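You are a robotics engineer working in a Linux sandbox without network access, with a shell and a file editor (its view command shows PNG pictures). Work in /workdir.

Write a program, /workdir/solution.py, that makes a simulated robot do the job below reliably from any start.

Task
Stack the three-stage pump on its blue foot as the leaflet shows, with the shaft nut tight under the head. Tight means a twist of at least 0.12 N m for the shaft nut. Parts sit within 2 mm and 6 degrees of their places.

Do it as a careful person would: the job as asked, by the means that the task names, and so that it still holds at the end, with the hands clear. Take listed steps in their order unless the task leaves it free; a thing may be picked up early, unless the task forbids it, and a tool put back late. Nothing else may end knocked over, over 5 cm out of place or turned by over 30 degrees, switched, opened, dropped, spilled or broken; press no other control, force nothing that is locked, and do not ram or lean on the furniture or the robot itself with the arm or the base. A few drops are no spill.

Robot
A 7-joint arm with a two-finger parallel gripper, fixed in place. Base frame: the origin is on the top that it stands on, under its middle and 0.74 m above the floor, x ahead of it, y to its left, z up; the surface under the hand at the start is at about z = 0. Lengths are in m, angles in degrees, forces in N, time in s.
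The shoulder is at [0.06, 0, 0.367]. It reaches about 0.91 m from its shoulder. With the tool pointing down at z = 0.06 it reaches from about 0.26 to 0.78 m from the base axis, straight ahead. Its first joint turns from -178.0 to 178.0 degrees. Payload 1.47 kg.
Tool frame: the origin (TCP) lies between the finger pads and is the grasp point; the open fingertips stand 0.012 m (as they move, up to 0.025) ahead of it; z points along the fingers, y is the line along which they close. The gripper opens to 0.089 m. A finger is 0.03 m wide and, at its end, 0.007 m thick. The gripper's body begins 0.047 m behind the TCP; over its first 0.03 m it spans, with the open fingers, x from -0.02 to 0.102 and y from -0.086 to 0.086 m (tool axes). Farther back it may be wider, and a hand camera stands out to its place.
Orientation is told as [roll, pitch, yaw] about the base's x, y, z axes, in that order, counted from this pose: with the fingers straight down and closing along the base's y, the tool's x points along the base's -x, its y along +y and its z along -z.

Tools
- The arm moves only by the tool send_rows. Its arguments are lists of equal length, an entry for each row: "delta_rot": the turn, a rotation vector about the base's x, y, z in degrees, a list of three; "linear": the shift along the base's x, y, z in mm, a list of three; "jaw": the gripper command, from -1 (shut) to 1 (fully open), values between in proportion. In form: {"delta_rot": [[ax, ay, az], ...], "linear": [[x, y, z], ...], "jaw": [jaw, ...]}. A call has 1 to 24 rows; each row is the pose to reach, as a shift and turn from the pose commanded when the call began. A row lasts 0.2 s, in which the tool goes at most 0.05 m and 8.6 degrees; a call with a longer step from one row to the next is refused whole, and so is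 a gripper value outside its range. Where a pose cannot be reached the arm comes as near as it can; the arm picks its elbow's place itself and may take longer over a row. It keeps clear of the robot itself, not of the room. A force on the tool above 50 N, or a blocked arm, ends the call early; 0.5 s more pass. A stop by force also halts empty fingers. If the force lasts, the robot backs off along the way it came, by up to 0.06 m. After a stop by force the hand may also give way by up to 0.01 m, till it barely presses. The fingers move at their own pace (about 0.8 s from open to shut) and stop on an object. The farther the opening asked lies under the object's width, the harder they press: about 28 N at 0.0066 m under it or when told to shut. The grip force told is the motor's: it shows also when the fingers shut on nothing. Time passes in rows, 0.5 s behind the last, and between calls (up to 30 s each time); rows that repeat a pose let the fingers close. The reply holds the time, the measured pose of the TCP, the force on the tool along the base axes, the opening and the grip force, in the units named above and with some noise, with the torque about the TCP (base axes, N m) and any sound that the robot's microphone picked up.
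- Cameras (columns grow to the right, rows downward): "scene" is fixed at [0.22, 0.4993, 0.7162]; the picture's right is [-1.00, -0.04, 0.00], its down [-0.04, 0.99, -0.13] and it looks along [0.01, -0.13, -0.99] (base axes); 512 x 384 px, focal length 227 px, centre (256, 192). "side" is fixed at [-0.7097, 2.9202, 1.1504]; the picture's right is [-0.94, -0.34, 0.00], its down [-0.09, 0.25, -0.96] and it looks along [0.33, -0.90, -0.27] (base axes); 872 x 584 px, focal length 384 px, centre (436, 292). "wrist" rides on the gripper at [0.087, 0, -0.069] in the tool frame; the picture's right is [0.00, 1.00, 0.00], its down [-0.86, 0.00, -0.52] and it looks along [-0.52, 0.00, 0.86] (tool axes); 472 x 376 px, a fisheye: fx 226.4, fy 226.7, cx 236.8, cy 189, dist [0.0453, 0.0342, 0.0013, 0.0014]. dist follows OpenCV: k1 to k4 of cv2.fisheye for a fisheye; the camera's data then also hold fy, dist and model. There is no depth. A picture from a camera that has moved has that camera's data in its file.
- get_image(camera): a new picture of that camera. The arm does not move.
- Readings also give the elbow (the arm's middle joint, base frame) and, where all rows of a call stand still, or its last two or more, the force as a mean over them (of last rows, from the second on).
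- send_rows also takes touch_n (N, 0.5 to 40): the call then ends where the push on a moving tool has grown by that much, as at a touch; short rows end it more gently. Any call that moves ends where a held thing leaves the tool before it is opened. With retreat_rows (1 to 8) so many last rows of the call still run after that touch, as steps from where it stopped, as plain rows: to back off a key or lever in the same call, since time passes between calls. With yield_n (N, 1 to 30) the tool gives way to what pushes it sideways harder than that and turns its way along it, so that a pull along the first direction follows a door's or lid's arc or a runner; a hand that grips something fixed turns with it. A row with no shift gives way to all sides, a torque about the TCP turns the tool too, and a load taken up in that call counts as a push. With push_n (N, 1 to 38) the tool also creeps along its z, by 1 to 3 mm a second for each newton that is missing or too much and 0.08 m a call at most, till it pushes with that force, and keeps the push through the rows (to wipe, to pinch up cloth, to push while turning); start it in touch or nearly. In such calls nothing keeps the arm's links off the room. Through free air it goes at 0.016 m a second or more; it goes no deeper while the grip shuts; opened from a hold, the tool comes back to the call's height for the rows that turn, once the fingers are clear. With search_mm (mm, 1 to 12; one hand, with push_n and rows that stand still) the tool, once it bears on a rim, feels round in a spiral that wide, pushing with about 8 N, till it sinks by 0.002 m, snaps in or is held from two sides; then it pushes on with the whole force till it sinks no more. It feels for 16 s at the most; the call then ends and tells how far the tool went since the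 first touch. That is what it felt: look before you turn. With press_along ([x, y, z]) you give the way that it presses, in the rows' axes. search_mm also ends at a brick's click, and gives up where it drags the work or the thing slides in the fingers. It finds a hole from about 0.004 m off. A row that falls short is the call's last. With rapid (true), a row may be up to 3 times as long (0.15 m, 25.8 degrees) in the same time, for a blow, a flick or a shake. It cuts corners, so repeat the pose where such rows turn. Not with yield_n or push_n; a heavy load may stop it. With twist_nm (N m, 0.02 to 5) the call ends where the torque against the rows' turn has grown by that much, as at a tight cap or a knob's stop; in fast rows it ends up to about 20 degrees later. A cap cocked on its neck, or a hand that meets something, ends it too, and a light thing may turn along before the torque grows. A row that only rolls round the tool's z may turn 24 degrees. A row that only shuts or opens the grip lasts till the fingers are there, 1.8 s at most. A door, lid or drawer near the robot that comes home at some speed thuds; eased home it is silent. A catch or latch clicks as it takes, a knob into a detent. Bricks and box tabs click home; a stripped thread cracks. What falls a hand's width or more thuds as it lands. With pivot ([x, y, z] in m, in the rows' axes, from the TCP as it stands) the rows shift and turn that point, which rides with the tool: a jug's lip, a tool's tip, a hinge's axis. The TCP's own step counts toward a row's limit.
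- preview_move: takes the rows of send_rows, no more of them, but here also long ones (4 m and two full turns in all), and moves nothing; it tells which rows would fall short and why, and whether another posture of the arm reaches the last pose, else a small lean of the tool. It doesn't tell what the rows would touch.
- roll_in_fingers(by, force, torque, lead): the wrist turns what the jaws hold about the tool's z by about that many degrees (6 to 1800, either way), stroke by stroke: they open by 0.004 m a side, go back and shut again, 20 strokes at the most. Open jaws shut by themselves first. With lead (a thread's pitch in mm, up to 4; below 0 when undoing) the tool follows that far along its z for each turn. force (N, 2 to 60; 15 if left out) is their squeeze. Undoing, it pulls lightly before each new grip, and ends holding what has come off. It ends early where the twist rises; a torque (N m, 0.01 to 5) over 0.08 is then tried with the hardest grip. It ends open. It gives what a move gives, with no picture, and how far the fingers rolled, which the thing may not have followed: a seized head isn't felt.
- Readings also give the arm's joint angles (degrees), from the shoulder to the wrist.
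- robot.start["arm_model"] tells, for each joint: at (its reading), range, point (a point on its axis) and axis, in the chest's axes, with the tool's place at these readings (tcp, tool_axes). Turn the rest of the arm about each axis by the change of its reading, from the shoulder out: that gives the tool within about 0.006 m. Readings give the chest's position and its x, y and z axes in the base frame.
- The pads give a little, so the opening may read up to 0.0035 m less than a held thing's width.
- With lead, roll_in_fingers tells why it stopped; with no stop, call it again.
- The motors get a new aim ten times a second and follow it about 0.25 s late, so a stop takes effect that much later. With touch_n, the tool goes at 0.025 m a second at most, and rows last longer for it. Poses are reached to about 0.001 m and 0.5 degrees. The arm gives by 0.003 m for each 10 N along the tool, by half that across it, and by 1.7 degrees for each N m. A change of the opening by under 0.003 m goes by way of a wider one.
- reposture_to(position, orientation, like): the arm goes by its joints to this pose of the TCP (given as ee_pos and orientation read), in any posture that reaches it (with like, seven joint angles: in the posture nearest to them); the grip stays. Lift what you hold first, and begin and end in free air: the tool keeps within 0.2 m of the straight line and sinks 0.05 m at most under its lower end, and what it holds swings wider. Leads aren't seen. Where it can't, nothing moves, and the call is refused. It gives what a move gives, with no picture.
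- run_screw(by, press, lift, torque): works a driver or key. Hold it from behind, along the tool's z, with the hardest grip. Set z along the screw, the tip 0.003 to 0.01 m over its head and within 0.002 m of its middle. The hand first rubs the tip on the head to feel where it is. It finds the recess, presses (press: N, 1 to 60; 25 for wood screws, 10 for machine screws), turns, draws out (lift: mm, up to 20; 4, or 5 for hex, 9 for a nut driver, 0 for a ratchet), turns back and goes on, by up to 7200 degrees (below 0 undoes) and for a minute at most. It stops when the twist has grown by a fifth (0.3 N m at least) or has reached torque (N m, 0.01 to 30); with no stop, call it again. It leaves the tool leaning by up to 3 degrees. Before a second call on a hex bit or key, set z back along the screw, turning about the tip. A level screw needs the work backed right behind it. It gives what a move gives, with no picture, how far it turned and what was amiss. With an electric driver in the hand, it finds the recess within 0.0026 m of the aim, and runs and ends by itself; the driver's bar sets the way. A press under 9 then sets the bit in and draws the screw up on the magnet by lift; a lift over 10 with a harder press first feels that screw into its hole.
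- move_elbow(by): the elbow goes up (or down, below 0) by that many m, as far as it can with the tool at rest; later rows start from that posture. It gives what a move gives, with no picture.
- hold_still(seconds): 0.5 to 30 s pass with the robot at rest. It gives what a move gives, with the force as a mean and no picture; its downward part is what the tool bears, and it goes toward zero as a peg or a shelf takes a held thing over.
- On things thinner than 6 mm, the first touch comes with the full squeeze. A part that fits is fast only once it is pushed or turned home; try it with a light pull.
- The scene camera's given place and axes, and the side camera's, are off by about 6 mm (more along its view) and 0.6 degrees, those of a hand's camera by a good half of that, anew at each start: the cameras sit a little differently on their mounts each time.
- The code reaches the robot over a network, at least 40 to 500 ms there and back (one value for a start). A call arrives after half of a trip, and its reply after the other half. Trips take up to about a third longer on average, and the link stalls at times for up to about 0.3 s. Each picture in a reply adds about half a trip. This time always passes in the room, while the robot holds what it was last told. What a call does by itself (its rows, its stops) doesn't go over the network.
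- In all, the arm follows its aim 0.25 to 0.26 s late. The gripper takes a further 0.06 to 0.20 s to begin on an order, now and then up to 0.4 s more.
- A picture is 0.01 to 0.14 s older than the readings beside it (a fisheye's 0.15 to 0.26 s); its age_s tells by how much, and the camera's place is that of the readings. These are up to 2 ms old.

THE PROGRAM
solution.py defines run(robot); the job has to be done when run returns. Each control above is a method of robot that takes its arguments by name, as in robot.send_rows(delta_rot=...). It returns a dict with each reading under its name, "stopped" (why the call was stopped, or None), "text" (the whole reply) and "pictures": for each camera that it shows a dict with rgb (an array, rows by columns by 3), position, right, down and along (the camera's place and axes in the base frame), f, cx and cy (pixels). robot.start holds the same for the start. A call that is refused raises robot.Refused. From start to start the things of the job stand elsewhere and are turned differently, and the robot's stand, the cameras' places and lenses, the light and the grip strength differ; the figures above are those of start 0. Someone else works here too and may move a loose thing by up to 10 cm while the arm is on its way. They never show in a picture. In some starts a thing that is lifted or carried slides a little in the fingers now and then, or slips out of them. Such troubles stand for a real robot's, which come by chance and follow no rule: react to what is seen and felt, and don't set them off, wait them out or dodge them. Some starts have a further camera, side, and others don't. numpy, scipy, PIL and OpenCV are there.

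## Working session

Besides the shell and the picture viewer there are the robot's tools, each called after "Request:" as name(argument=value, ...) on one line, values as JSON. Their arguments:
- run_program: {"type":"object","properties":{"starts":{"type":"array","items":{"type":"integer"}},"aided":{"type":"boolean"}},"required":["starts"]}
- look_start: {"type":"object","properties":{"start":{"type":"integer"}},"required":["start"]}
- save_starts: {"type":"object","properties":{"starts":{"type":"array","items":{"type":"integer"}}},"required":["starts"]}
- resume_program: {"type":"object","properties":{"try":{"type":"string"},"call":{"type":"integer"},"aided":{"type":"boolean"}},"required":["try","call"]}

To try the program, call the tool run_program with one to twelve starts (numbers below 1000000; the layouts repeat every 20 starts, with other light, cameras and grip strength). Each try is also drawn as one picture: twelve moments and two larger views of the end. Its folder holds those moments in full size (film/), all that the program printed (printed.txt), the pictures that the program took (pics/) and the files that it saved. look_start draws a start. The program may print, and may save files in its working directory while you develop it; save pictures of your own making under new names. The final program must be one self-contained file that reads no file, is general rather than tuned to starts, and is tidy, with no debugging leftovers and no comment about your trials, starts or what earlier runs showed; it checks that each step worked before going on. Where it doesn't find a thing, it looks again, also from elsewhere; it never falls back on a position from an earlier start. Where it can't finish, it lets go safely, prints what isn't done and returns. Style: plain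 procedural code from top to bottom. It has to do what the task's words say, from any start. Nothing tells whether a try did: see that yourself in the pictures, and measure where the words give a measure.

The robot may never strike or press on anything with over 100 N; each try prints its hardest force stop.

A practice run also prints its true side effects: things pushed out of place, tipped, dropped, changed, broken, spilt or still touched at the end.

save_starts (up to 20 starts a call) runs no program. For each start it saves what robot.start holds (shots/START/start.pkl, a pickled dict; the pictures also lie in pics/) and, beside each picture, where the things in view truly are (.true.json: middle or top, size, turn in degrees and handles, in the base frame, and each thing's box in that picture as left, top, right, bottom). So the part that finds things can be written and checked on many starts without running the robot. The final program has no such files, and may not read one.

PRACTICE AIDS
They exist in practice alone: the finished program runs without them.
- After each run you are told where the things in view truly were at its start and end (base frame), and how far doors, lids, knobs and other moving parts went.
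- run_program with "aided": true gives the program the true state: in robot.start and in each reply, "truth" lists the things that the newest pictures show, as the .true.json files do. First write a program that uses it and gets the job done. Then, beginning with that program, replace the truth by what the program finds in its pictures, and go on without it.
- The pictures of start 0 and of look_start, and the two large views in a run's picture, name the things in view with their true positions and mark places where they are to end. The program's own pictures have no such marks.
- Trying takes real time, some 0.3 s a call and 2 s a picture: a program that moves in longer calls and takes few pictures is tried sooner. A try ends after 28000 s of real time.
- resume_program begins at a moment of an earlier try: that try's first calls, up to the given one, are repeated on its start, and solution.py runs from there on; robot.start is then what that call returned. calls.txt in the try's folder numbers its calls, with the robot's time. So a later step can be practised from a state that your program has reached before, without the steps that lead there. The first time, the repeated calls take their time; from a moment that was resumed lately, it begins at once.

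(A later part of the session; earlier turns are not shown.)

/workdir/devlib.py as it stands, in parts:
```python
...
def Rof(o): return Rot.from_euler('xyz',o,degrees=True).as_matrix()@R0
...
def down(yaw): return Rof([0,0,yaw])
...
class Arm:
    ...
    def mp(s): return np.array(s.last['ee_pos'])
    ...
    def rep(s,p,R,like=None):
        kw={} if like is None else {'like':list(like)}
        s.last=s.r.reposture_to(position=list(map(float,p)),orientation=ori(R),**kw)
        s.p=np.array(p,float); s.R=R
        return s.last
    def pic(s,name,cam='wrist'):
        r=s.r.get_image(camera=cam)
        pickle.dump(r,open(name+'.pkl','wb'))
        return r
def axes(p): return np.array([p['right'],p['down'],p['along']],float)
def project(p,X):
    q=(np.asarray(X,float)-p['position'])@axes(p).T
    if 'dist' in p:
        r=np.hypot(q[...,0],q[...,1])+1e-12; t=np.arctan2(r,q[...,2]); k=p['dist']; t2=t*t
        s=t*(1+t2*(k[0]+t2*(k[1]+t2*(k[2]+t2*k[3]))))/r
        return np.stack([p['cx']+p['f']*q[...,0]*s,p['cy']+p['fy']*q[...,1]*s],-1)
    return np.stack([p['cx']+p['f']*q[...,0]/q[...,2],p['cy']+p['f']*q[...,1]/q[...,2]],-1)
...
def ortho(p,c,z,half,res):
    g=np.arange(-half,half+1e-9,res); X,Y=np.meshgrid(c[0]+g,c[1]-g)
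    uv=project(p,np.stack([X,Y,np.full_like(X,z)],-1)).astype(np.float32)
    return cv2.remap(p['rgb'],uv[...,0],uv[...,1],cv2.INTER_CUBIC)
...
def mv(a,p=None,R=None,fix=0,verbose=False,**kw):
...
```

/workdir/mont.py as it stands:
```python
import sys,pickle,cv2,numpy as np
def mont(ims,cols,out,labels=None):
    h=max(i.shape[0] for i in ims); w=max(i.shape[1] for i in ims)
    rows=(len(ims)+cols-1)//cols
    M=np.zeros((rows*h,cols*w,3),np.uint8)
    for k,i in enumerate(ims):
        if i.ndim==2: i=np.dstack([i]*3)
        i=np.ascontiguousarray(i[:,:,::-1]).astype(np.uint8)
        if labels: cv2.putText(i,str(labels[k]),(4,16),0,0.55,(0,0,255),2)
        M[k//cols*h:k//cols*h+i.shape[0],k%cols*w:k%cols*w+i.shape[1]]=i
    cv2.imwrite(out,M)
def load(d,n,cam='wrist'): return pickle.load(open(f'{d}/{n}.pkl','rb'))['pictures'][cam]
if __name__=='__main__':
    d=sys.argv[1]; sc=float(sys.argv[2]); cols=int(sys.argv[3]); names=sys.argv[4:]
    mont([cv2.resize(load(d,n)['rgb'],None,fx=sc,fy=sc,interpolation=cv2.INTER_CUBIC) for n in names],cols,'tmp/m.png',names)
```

View /workdir/tmp/m.png

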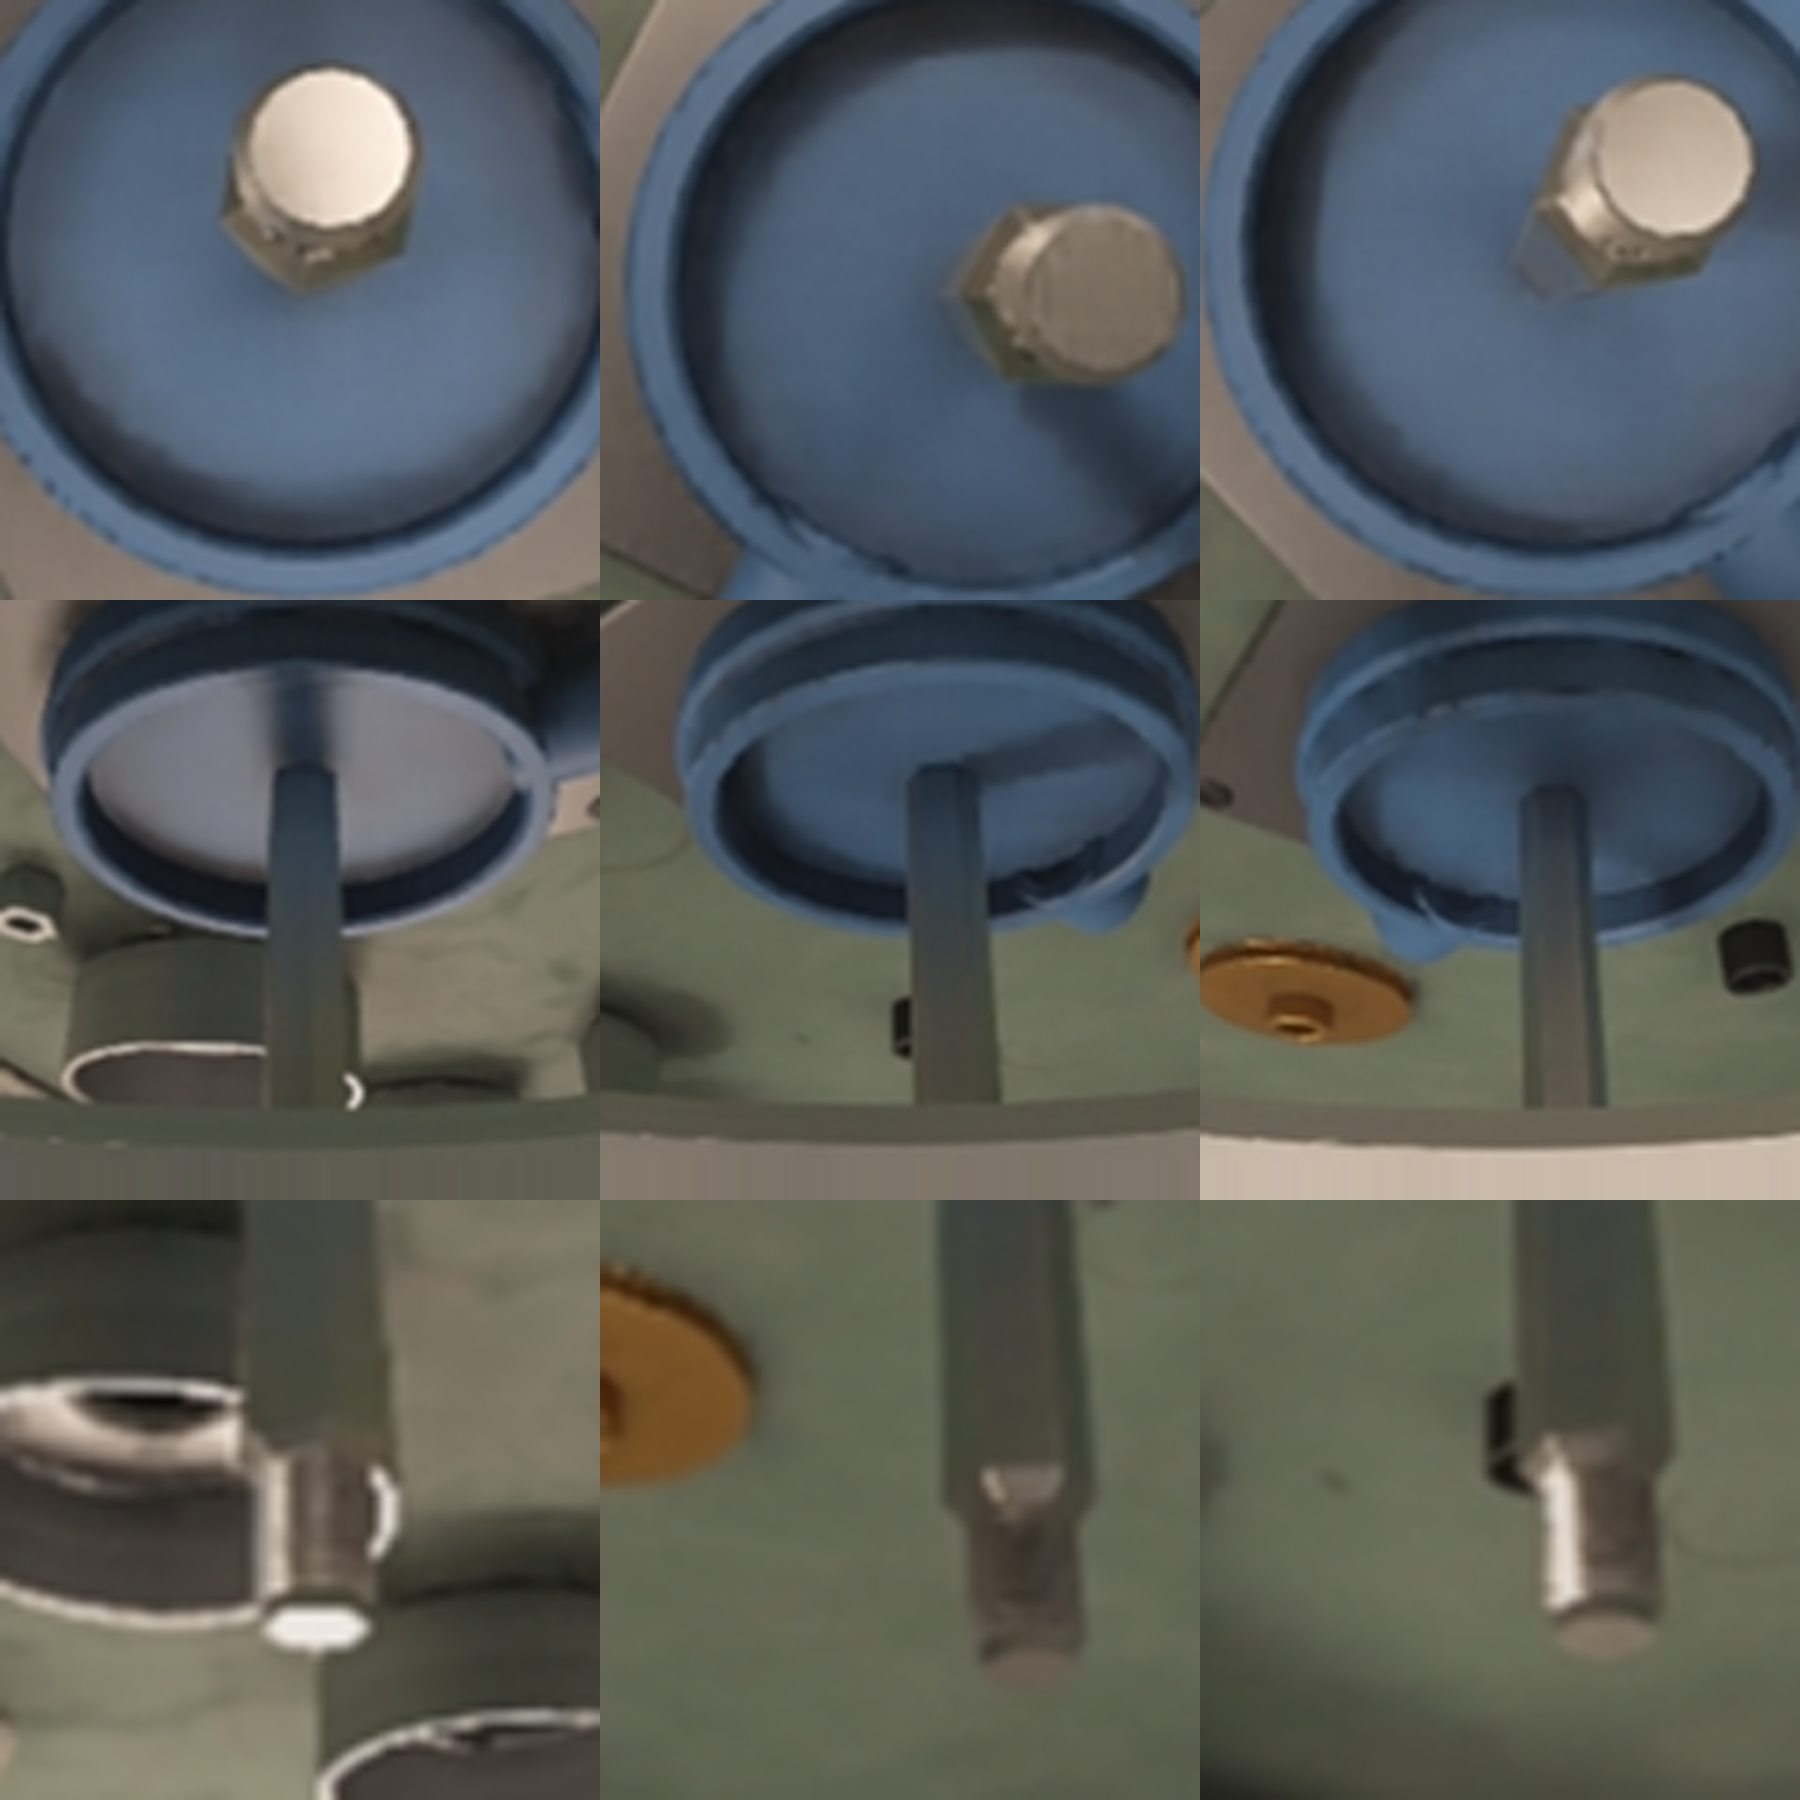

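```bash
cd /workdir; python3 -c "
from mont import *
from devlib import *
d='runs/005_start9'
ims=[]
for n in (0,2,3,5,7,8,10,12,13,15,16,17):
    p=load(d,f'f{n}')
    ims.append(ortho(p,[0.429,0.329],0.008,0.09,0.0004))
mont(ims,4,'tmp/m.png')
"
```

```text
(no output)
```

View /workdir/tmp/m.png

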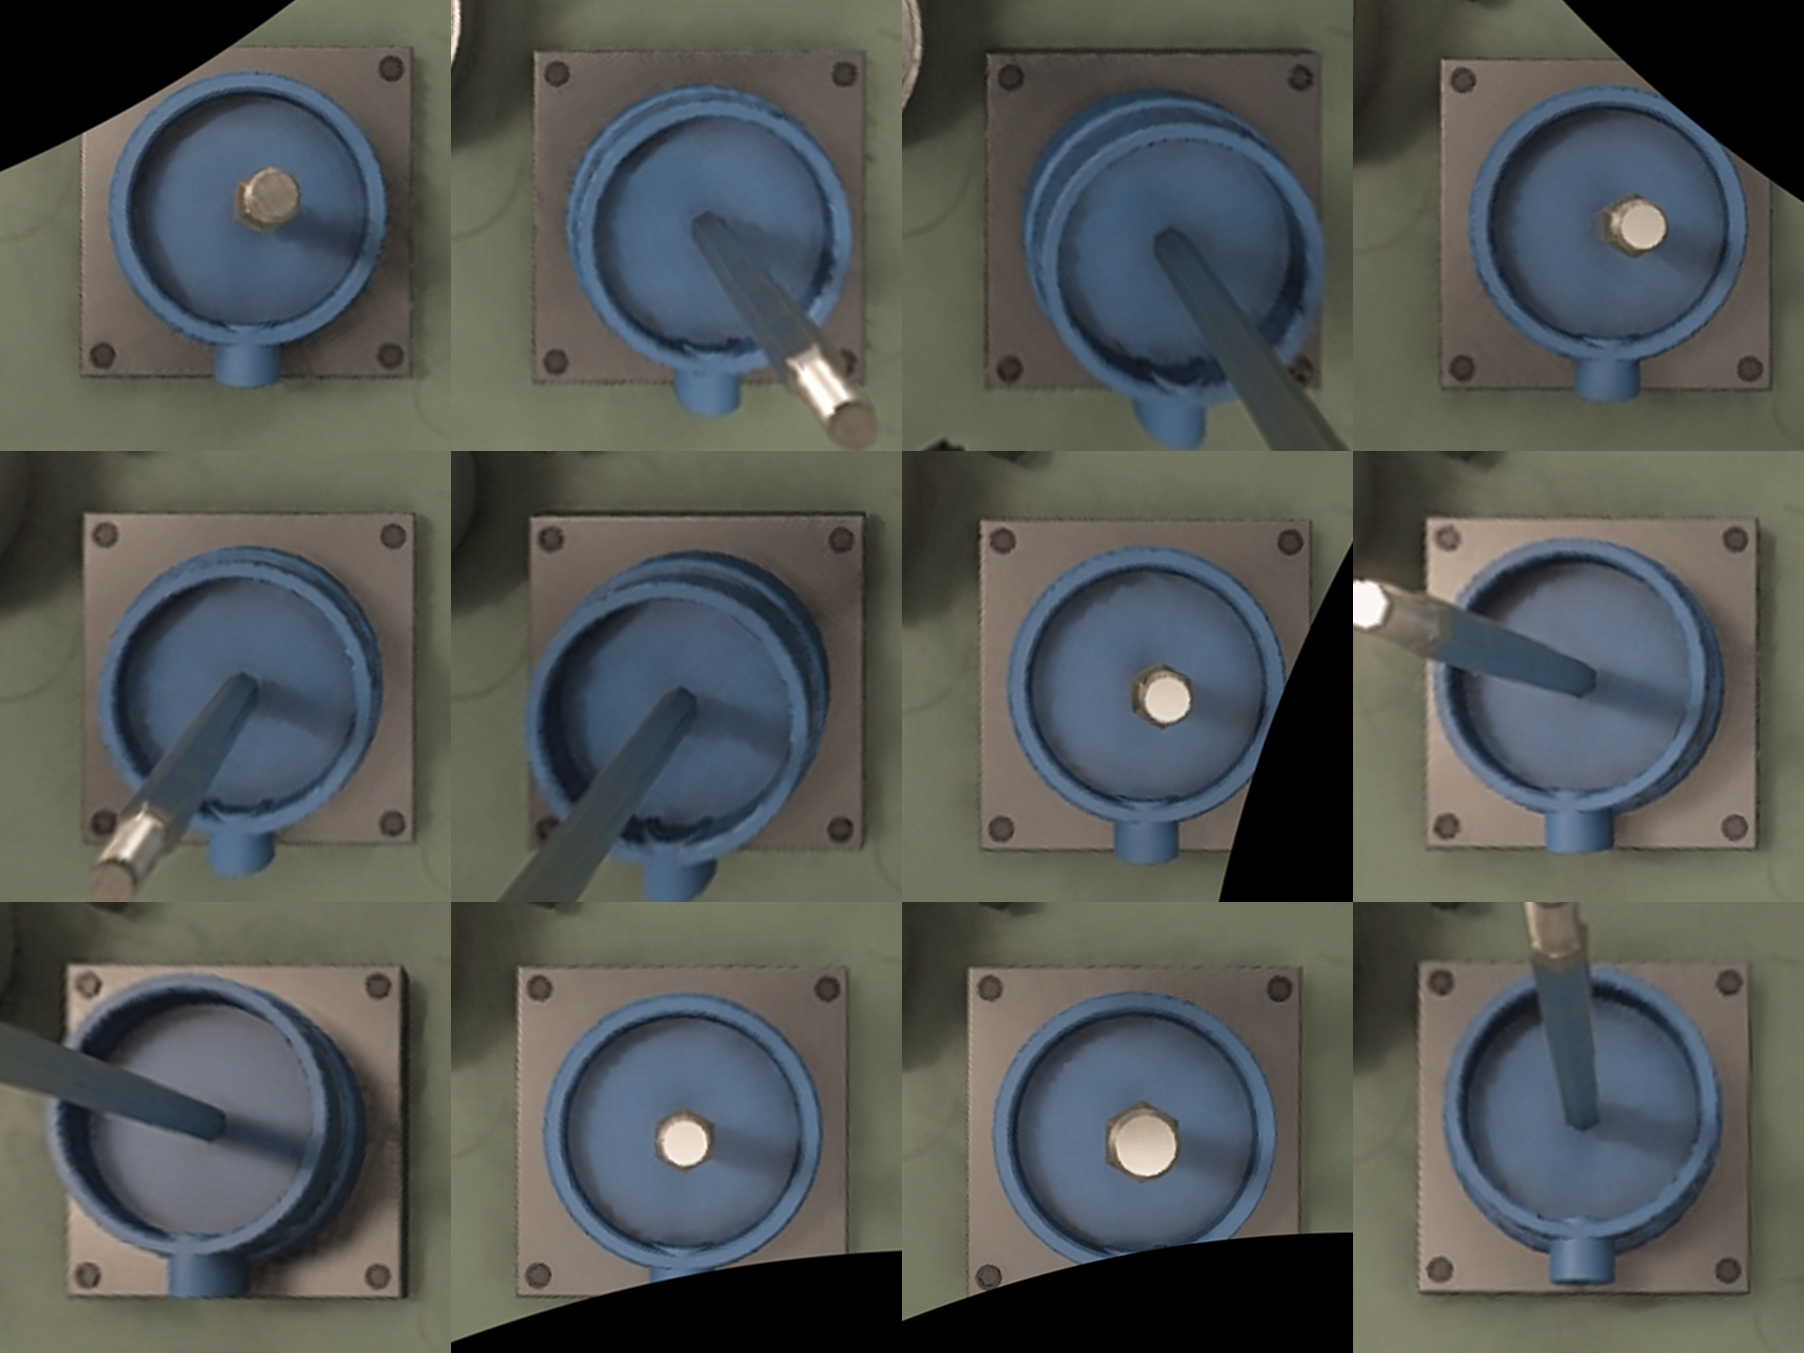

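```bash
cd /workdir; cat > ba.py <<'EOF'
from mont import *
from devlib import *
from scipy.optimize import least_squares
def corr(p,x):
    A=axes(p); q=dict(p); q['position']=p['position']+x[:3]@A
    B=Rot.from_rotvec(x[3:6]).as_matrix().T@A
    q['right'],q['down'],q['along']=B
    if len(x)>6:
        q['f']=p['f']*(1+x[6]); q['fy']=p['fy']*(1+x[6]); q['cx']=p['cx']+x[7]; q['cy']=p['cy']+x[8]
    return q
def screw(p,c,z,half=0.008):
    res=0.0002; H=half+0.007
    im=ortho(p,c,z,H,res).astype(np.float32).mean(2)
    if (im==0).mean()>0.05: return None
    g=np.arange(-0.007,0.007+1e-9,res); r=np.hypot(*np.meshgrid(g,g))
    T=np.clip((r-0.0048)/0.001,-1,1).astype(np.float32); m=(r<0.007).astype(np.float32)
    s=cv2.matchTemplate(im,T,cv2.TM_CCOEFF_NORMED,mask=m); s[~np.isfinite(s)]=0
    i,j=np.unravel_index(s.argmax(),s.shape)
    if s.max()<0.6 or min(i,j)==0 or max(i,j)>=s.shape[0]-1: return None
    dj=0.5*(s[i,j-1]-s[i,j+1])/(s[i,j-1]-2*s[i,j]+s[i,j+1]); di=0.5*(s[i-1,j]-s[i+1,j])/(s[i-1,j]-2*s[i,j]+s[i+1,j])
    return project(p,[c[0]-half+(j+dj)*res,c[1]+half-(i+di)*res,z]),s.max()
if __name__=='__main__':
    d='runs/005_start9'
    P=[load(d,f'f{n}') for n in range(18)]
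    X=np.array([[0.433+a*0.057,0.329+b*0.057,0.008] for a in(-1,1) for b in (-1,1)]); x=np.zeros(6)
    for it in range(3):
        obs=[]
        for n,p in enumerate(P):
            for k in range(4):
                o=screw(corr(p,x),X[k],X[k,2],0.008 if it==0 else 0.003)
                if o: obs.append((n,k,o[0]))
        def f(v): 
            Q=[corr(p,v[12:]) for p in P]
            return np.concatenate([project(Q[n],v[:12].reshape(4,3)[k])-uv for n,k,uv in obs]+[[(v[2:12:3].mean()-0.008)*1e4]])
        s=least_squares(f,np.r_[X.ravel(),x],loss='soft_l1',f_scale=0.3,x_scale=1e-3); X=s.x[:12].reshape(4,3); x=s.x[12:]
        print(len(obs),np.round(X*1000,2).tolist(),np.round(x*1000,2),np.median(abs(s.fun)),s.fun.std())
    print(np.round(s.fun[:-1].reshape(-1,2),2).tolist())
    s=least_squares(f,np.r_[X.ravel(),x,0,0,0],loss='soft_l1',f_scale=0.3,x_scale='jac'); print(np.round(s.x*1000,2),np.median(abs(s.fun)))
    np.save('tmp/x9.npy',x)
    print(X.mean(0))
EOF
python3 ba.py
```

```text
53 [[379.33, 274.22, 8.27], [379.4, 386.02, 7.93], [491.3, 274.22, 7.95], [491.13, 386.04, 7.85]] [-5.01 -1.14  7.08  0.96  5.45 -1.22] 0.10177680996362426 0.21345276880402478
56 [[379.3, 274.22, 8.15], [379.41, 386.02, 7.91], [491.29, 274.23, 8.03], [491.15, 386.03, 7.91]] [-4.9  -0.99  7.16  1.78  4.95 -1.27] 0.10727992776722317 0.2207248485567015
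56 [[379.29, 274.22, 8.15], [379.41, 386.02, 7.91], [491.29, 274.23, 8.03], [491.15, 386.04, 7.91]] [-4.9  -0.99  7.16  1.76  4.94 -1.27] 0.1065370991803718 0.21932591179108898
[[-0.04, -0.09], [0.17, 0.29], [0.09, 0.03], [-0.01, -0.01], [0.11, 0.17], [-0.34, 0.24], [0.17, 0.07], [0.33, -0.06], [-1.04, -0.18], [0.18, 0.09], [0.08, -0.22], [-0.16, -0.09], [-0.17, -0.51], [-0.33, -0.18], [-0.13, -0.1], [-0.25, -0.05], [-0.26, 0.14], [-0.03, -0.16], [-0.02, -0.16], [-0.12, -0.06], [0.0, -0.21], [-0.01, -0.09], [0.41, 0.06], [0.1, 0.1], [0.03, 0.07], [0.07, 0.05], [0.88, -0.15], [0.08, -0.12], [0.04, -0.06], [-0.02, -0.18], [-0.1, -0.05], [-0.07, 0.01], [0.11, 0.02], [-0.03, 0.02], [0.25, -0.08], [0.16, -0.17], [0.06, -0.51], [-0.18, 0.19], [-0.01, 0.11], [-0.18, 0.11], [-0.14, 0.12], [0.1, 0.37], [0.43, 0.26], [0.31, 0.3], [0.48, 0.29], [0.02, -0.05], [0.04, -0.04], [-0.05, -0.24], [-0.08, -0.19], [-0.07, -0.09], [0.01, 0.26], [-0.01, 0.3], [-0.12, 0.1], [-0.16, 0.09], [-0.2, -0.01], [-0.07, 0.24]]
[ 379.29  274.23    8.14  379.4   386.03    7.92  491.29  274.21    8.01
  491.17  386.05    7.93   -5.01   -1.12    6.4     4.59    2.06   -1.52
    3.44 -759.44 -777.59] 0.10703323875156912
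[0.43528555 0.33012602 0.008     ]
```

```bash
cd /workdir; cat > prof.py <<'EOF'
from ba import *
from scipy.ndimage import map_coordinates, maximum_filter
def grads(p):
    g=p['rgb'].astype(np.float32); g=cv2.GaussianBlur(np.sqrt(g+10),(0,0),0.5)
    return cv2.Sobel(g,-1,1,0,ksize=3)/8,cv2.Sobel(g,-1,0,1,ksize=3)/8
def samp(im,uv):
    s=uv.shape[:-1]; u=uv.reshape(-1,s[-1],2).astype(np.float32)
    return np.concatenate([cv2.remap(im,u[i:i+30000,:,0],u[i:i+30000,:,1],cv2.INTER_LINEAR) for i in range(0,len(u),30000)]).reshape(*s,-1)
def energy(P,c,rs,zs,N=72):
    a=np.arange(N)*2*np.pi/N; e=np.stack([np.cos(a),np.sin(a),0*a],-1); t=np.stack([-np.sin(a),np.cos(a),0*a],-1)
    E=np.zeros((len(zs),len(rs))); W=E.copy()
    for p in P:
        if 'g' not in p: p['g']=grads(p)
        X=np.array([c[0],c[1],0])+rs[None,:,None,None]*e+zs[:,None,None,None]*np.array([0,0,1.])
        uv=project(p,X); tt=project(p,X+t*1e-4)-uv; sc=np.linalg.norm(tt,axis=-1); tt/=sc[...,None]
        gx=samp(p['g'][0],uv); gy=samp(p['g'][1],uv)
        gn=np.linalg.norm(gx*tt[...,1:2]-gy*tt[...,0:1],axis=-1)
        ok=(uv[...,0]>2)&(uv[...,0]<469)&(uv[...,1]>2)&(uv[...,1]<np.where(abs(uv[...,0]-236)<80,340,225))
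        w=ok*sc**2
        E+=(np.sqrt(gn)*w).sum(-1); W+=w.sum(-1)
    return E/(W+1e-12)
def show(P,c,R,Z,name):
    rs=np.arange(0.002,R,0.0002); zs=np.arange(Z[1],Z[0],-0.0004)
    E=energy(P,c,rs,zs)
    pk=np.argwhere((E==maximum_filter(E,7))&(E>np.percentile(E,85)))
    print(name,sorted([(round(float(E[i,j]),2),round(float(rs[j]*1000),1),round(float(zs[i]*1000),1)) for i,j in pk],reverse=True)[:10])
    im=cv2.resize(cv2.applyColorMap(np.uint8(255*(E-E.min())/np.ptp(E)),cv2.COLORMAP_INFERNO)[:,:,::-1],None,fx=2,fy=4,interpolation=cv2.INTER_LINEAR)
    return im
def centre(P,c,r,z):
    from scipy.optimize import minimize
    best=max((energy(P,(c[0]+dx,c[1]+dy),np.array([r]),z+np.array([-2,0,2])*1e-3).max(),dx,dy) for dx in np.arange(-2,2.1,1)*1e-3 for dy in np.arange(-2,2.1,1)*1e-3)
    f=lambda v:-energy(P,v[:2]*1e-3,v[2:3]*1e-3,v[3:4]*1e-3)[0,0]
    v0=np.array([c[0]+best[1],c[1]+best[2],r,z])*1e3
    s=minimize(f,v0,method='Nelder-Mead',options=dict(initial_simplex=np.vstack([v0,v0+np.eye(4)*0.5]),xatol=0.02))
    print('centre',np.round(s.x,2)); return s.x[:2]*1e-3
if __name__=='__main__':
    x=np.r_[np.load('tmp/x9.npy')]
    import glob
    P=[corr(load('runs/005_start9',f'f{n}'),x) for n in range(18)]
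    Q=[corr(load('runs/004_start9',n),x) for n in 'spacer_t spacer_t2 spacer_o imp_t imp_o head_t head_o ch_t ch_o nut_t'.split()]
    ims=[show(P,(0.43529,0.33013),0.056,(0.0,0.05),'foot'),show(P,(0.43529,0.33013),0.012,(0.11,0.155),'tip')]
    c=centre(P+Q,(0.301,0.407),0.045,0.038); ims.append(show(P+Q,c,0.05,(-0.005,0.045),'chamber'))
    c=centre(P+Q,(0.446,0.16),0.0355,0.008); ims.append(show(P+Q,c,0.04,(-0.005,0.025),'imp'))
    c=centre(P+Q,(0.549,0.264),0.0105,0.016); ims.append(show(P+Q,c,0.015,(-0.005,0.025),'spacer'))
    c=centre(P+Q,(0.67,0.269),0.0455,0.012); ims.append(show(P+Q,c,0.05,(-0.005,0.045),'head'))
    mont(ims,3,'tmp/m.png')
EOF
time python3 prof.py
```

```text
foot [(1.15, 42.2, 30.0), (1.06, 45.6, 16.4), (1.04, 46.2, 13.6), (0.92, 47.4, 30.8), (0.91, 48.6, 3.6), (0.86, 51.8, 18.8), (0.84, 42.0, 20.8), (0.82, 53.2, 12.4), (0.82, 51.0, 22.0), (0.81, 49.8, 21.2)]
tip [(1.32, 4.0, 129.0), (1.02, 5.0, 120.2), (0.85, 6.4, 113.8)]
centre [301.46 406.95  45.3   35.01]
chamber [(1.74, 45.2, 35.0), (1.69, 18.8, 6.2), (1.61, 44.4, 32.2), (1.56, 43.0, 33.0), (1.13, 43.6, 37.0), (1.12, 14.6, 6.6), (0.91, 2.0, 29.4), (0.89, 2.8, 35.0), (0.88, 4.4, 32.2), (0.86, 40.6, 9.4)]
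centre [445.68 160.05  35.89   4.05]
imp [(1.68, 7.4, 13.0), (1.43, 7.8, 9.8), (1.38, 35.8, 4.2), (1.34, 10.4, 12.2), (1.18, 11.8, 5.4), (1.06, 10.2, 17.4), (1.0, 8.0, 1.0), (0.87, 2.2, 1.8), (0.85, 2.6, 7.0)]
centre [548.58 264.72   9.97  14.47]
spacer [(1.13, 7.8, 12.6), (1.1, 10.2, 13.0), (1.01, 10.6, -1.8)]
centre [670.39 268.98  45.27   7.91]
head [(1.22, 13.8, 35.0), (1.01, 45.2, 7.8), (0.91, 15.8, 28.6), (0.83, 19.4, 34.2), (0.82, 18.8, 36.2), (0.72, 14.4, 2.6), (0.7, 11.6, 42.6), (0.63, 18.4, 7.0), (0.54, 12.2, 32.6), (0.54, 9.4, 29.0)]
real	0m46.174s
user	0m43.042s
sys	0m6.092s
```

View /workdir/tmp/m.png

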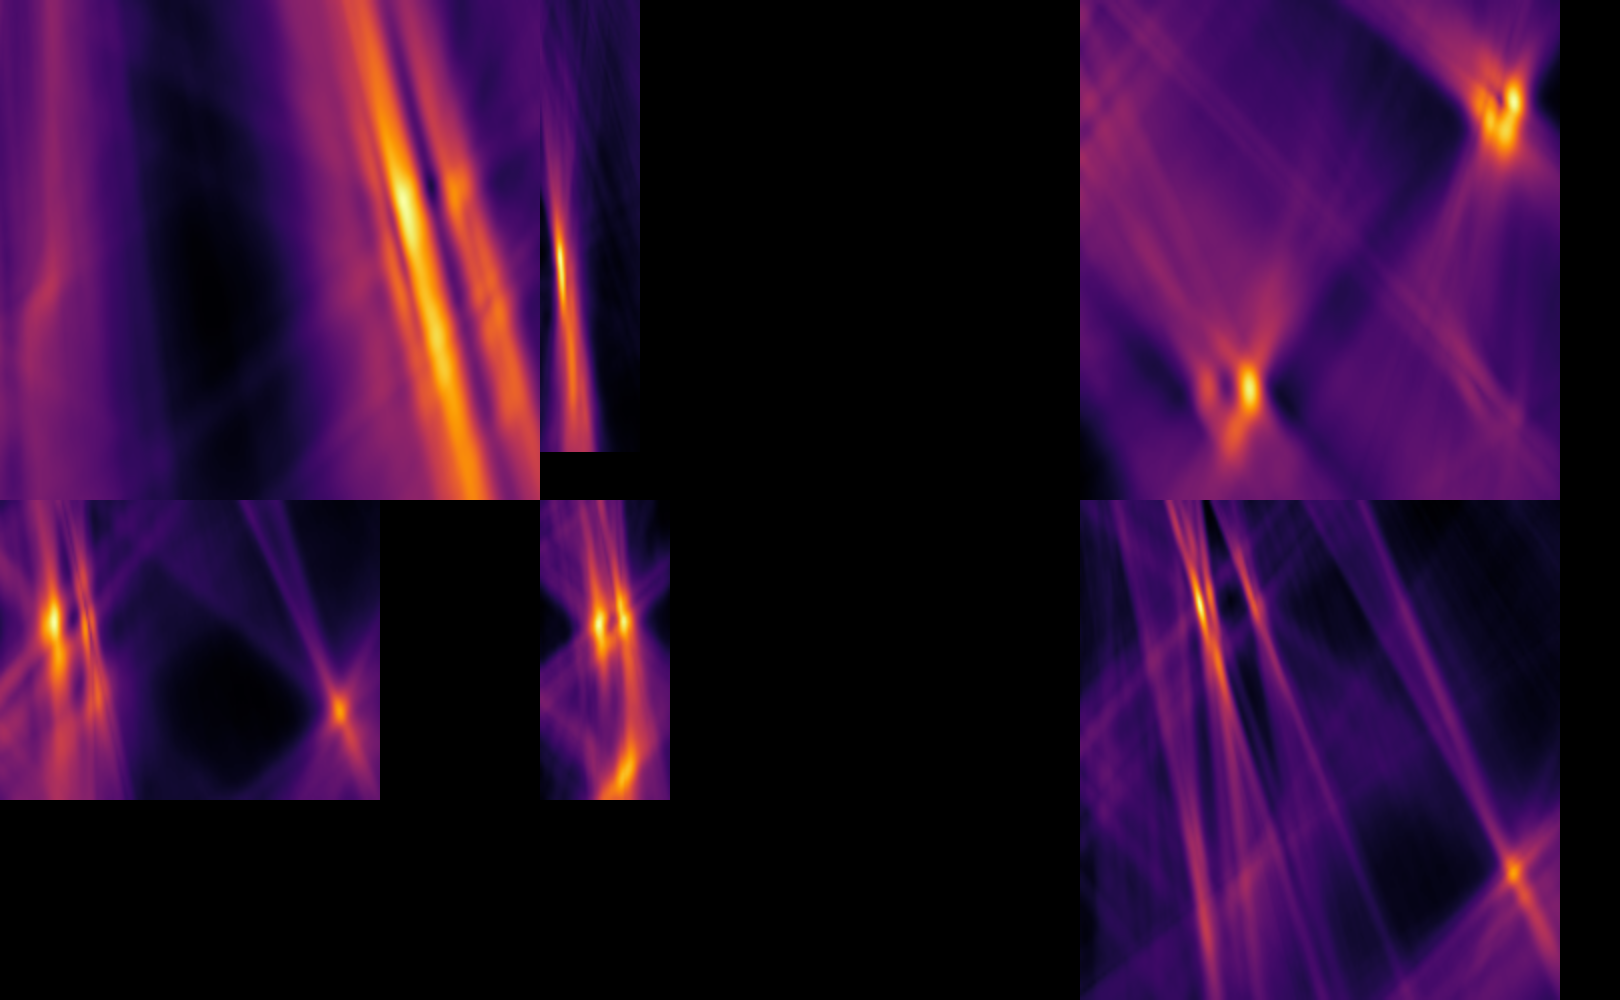

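```bash
cd /workdir; cat > solution.py <<'EOF'
import sys; sys.path.insert(0,'/workdir')
from devlib import *
def run(robot):
    a=Arm(robot)
    s=robot.start['pictures']['scene']
    print({k:v for k,v in s.items() if k!='rgb'})
    c=np.array(s['position'])+np.array(s['along'])*0.2
    z=np.array(s['down']); 
    for k,(x,jaw,off) in enumerate([(s['right'],1,0.07),(s['right'],-1,0.07),(s['along'],-1,0.07),(s['along'],0,0.07),(s['along'],1,0.07),(s['right'],-1,0.16)]):
        x=np.array(x); x=x-z*(x@z); R=Rot.from_matrix(np.array([x,np.cross(z,x),z]).T).as_matrix()
        try:
            a.rep(c+z*off,R)
        except robot.Refused as e:
            print('ref',e); continue
        mv(a,c+z*off,R,jaw=jaw,hold=5)
        print(a.last['text'])
        r=a.pic(f'g{k}','scene'); pickle.dump(a.last,open(f'st{k}.pkl','wb')); a.pic(f'w{k}')
    a.rep([0.35,0,0.25],down(180),like=[0,-20,0,130,0,70,0])
    print(a.last['text'])
    for tgt in ([0.22,0,0.04],[0.2,0.12,0.04],[0.85,0,0.04]):
        r=robot.preview_move(delta_rot=[[0,0,0]]*2,linear=[((np.array([tgt[0],tgt[1],0.25])-a.mp())*1000).tolist(),((np.array(tgt)-a.mp())*1000).tolist()],jaw=[1,1])
        print(r)
EOF
```

```text
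(no output)
```

Request:
run_program(starts=[15], aided=true)

```text
start 15: the program ran to its end; ended at 29 s after 28 calls; force stops 0; side effects: none; picture: runs/007_start15/film.png
truly, at the start (base frame, m): shaft spacer middle [0.288, 0.285, 0.008], turned 0.0 degrees; stage chamber middle [0.215, 0.385, 0.019], turned 111.0 degrees; stage impeller middle [0.342, 0.456, 0.008], turned -177.0 degrees; shaft spacer middle [0.454, 0.229, 0.008], turned 141.0 degrees; stage chamber middle [0.278, 0.109, 0.019], turned -31.0 degrees; stage impeller middle [0.59, 0.387, 0.008], turned -150.0 degrees; shaft spacer middle [0.49, 0.293, 0.008], turned -39.0 degrees; stage chamber middle [0.185, 0.243, 0.019], turned 5.0 degrees; stage impeller middle [0.557, 0.085, 0.008], turned 42.0 degrees; pump head middle [0.736, 0.355, 0.019], turned -113.0 degrees; shaft nut middle [0.784, 0.229, 0.008], turned 134.0 degrees; leaflet middle [0.344, 0.629, 0.133], turned 0.0 degrees
truly, at the end (base frame, m): shaft spacer middle [0.288, 0.285, 0.008], turned 0.0 degrees; stage chamber middle [0.215, 0.385, 0.019], turned 111.0 degrees; stage impeller middle [0.342, 0.456, 0.008], turned -177.0 degrees; shaft spacer middle [0.454, 0.229, 0.008], turned 141.0 degrees; stage chamber middle [0.278, 0.109, 0.019], turned -31.0 degrees; stage impeller middle [0.59, 0.387, 0.008], turned -150.0 degrees; shaft spacer middle [0.49, 0.293, 0.008], turned -39.0 degrees; stage chamber middle [0.185, 0.243, 0.019], turned 5.0 degrees; stage impeller middle [0.557, 0.085, 0.008], turned 42.0 degrees; pump head middle [0.736, 0.355, 0.019], turned -113.0 degrees; shaft nut middle [0.784, 0.229, 0.008], turned 134.0 degrees
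 {'name': 'stage impeller', 'centre': [0.59, 0.387, 0.008], 'size': [0.071, 0.072, 0.016], 'yaw': -150.0, 'tilt': 0, 'foot_top_z': [0.0, 0.016]}, {'name': 'shaft spacer', 'centre': [0.49, 0.293, 0.008], 'size': [0.021, 0.021, 0.016], 'yaw': -39.0, 'tilt': 0, 'foot_top_z': [0.0, 0.016]}, {'name': 'stage chamber', 'centre': [0.185, 0.243, 0.019], 'size': [0.091, 0.091, 0.038], 'yaw': 5.0, 'tilt': 0, 'foot_top_z': [0.0, 0.038]}, {'name': 'stage impeller', 'centre': [0.557, 0.085, 0.008], 'size': [0.071, 0.072, 0.016], 'yaw': 42.0, 'tilt': 0, 'foot_top_z': [0.0, 0.016]}, {'name': 'pump head', 'centre': [0.736, 0.355, 0.019], 'size': [0.091, 0.091, 0.038], 'yaw': -113.0, 'tilt': 0, 'foot_top_z': [0.0, 0.038]}, {'name': 'shaft nut', 'centre': [0.784, 0.229, 0.008], 'size': [0.017, 0.02, 0.015], 'yaw': 134.0, 'tilt': 0, 'foot_top_z': [0.0, 0.015]}], 'pictures': {}}
{'stopped': None, 'text': 'would fall short: row 1, 2 (row 1: the arm is stretched; short by 0.079 m and 0.0 degrees; no clear posture reaches the last pose from here)', 'would fall short': 'row 1, 2 (row 1: the arm is stretched; short by 0.079 m and 0.0 degrees; no clear posture reaches the last pose from here)', 'truth': [{'name': 'stage chamber', 'centre': [0.215, 0.385, 0.019], 'size': [0.091, 0.091, 0.038], 'yaw': 111.0, 'tilt': 0, 'foot_top_z': [0.0, 0.038]}, {'name': 'stage impeller', 'centre': [0.342, 0.456, 0.008], 'size': [0.071, 0.072, 0.016], 'yaw': -177.0, 'tilt': 0, 'foot_top_z': [0.0, 0.016]}, {'name': 'shaft spacer', 'centre': [0.454, 0.229, 0.008], 'size': [0.021, 0.021, 0.016], 'yaw': 141.0, 'tilt': 0, 'foot_top_z': [0.0, 0.016]}, {'name': 'stage impeller', 'centre': [0.59, 0.387, 0.008], 'size': [0.071, 0.072, 0.016], 'yaw': -150.0, 'tilt': 0, 'foot_top_z': [0.0, 0.016]}, {'name': 'shaft spacer', 'centre':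 [0.49, 0.293, 0.008], 'size': [0.021, 0.021, 0.016], 'yaw': -39.0, 'tilt': 0, 'foot_top_z': [0.0, 0.016]}, {'name': 'stage chamber', 'centre': [0.185, 0.243, 0.019], 'size': [0.091, 0.091, 0.038], 'yaw': 5.0, 'tilt': 0, 'foot_top_z': [0.0, 0.038]}, {'name': 'stage impeller', 'centre': [0.557, 0.085, 0.008], 'size': [0.071, 0.072, 0.016], 'yaw': 42.0, 'tilt': 0, 'foot_top_z': [0.0, 0.016]}, {'name': 'pump head', 'centre': [0.736, 0.355, 0.019], 'size': [0.091, 0.091, 0.038], 'yaw': -113.0, 'tilt': 0, 'foot_top_z': [0.0, 0.038]}, {'name': 'shaft nut', 'centre': [0.784, 0.229, 0.008], 'size': [0.017, 0.02, 0.015], 'yaw': 134.0, 'tilt': 0, 'foot_top_z': [0.0, 0.015]}], 'pictures': {}}
```

```bash
cd /workdir; cut -c1-330 runs/007_start15/printed.txt | grep -v chest | tail -32; python3 -c "
from mont import *
from devlib import *
d='runs/007_start15'
ims=[]
for k in range(6):
    p=load(d,f'g{k}','scene'); st=pickle.load(open(f'{d}/st{k}.pkl','rb')); P=np.array(st['ee_pos']); R=Rof(st['orientation'])
    im=cv2.resize(p['rgb'],None,fx=2,fy=2,interpolation=cv2.INTER_CUBIC)
    ax=0 if k in(0,1,5) else 1
    for a in np.arange(-0.1,0.121,0.02):
        for b in np.arange(-0.2,0.041,0.02):
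            u=project(p,P+R[:,ax]*a+R[:,2]*b)*2
            cv2.circle(im,tuple(u.astype(int)),2,(255,0,0) if abs(a)<1e-6 or abs(b)<1e-6 else (0,255,0),-1)
    ims.append(im[:,200:850])
mont(ims,3,'tmp/m.png')
"
```

```text
orientation: [-0.2, -45.9, 67.1]
contact_force: [0.2, 0.6, 0.3]
mean force: [-0.11, -0.01, -0.03]
moment: [-0.02, -0.03, -0.03]
opening: 0.089
grasp_force: 0.0
joint angles: [-5.0, 27.0, 68.1, 115.1, -61.9, 14.7, -141.4]
elbow: [0.2134, 0.0346, 0.6183]
joints allow a turn about the tool's z of: [360.0, -40.0]
time_s: 24.5
ee_pos: [0.3889, 0.6243, 0.3025]
orientation: [45.9, -0.3, -22.7]
contact_force: [0.5, -0.3, 0.7]
mean force: [-0.19, 0.15, 0.12]
moment: [-0.01, -0.02, 0.05]
opening: 0.0
grasp_force: 23.0
joint angles: [48.7, 27.3, 13.6, 108.0, -7.0, -0.3, -92.2]
elbow: [0.1716, 0.1429, 0.6042]
joints allow a turn about the tool's z of: [330.0, -130.0]
time_s: 27.9
ee_pos: [0.3498, -0.0009, 0.2497]
orientation: [0.1, 0.0, 180.0]
contact_force: [-0.2, -0.2, 0.4]
moment: [-0.03, -0.02, 0.01]
opening: 0.0
grasp_force: 22.8
joint angles: [-27.7, -34.1, 27.8, 157.9, 18.6, 54.5, -15.2]
elbow: [-0.0419, 0.0791, 0.6366]
{'stopped': None, 'text': 'would fall short: row 2 (row 2: joint 2, 4 at its end (1 is at the shoulder); short by 0.127 m and 0.0 degrees; another posture of the arm reaches the last pose)', 'would fall short': 'row 2 (row 2: joint 2, 4 at its end (1 is at the shoulder); short by 0.127 m and 0.0 degrees; another posture of the a
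{'stopped': None, 'text': "would fall short: row 2 (row 2: the arm would meet the robot's body; short by 0.11 m and 0.0 degrees; another posture of the arm reaches the last pose)", 'would fall short': "row 2 (row 2: the arm would meet the robot's body; short by 0.11 m and 0.0 degrees; another posture of the arm reaches the last 
{'stopped': None, 'text': 'would fall short: row 1, 2 (row 1: the arm is stretched; short by 0.079 m and 0.0 degrees; no clear posture reaches the last pose from here)', 'would fall short': 'row 1, 2 (row 1: the arm is stretched; short by 0.079 m and 0.0 degrees; no clear posture reaches the last pose from here)', 'truth': [{'na
```

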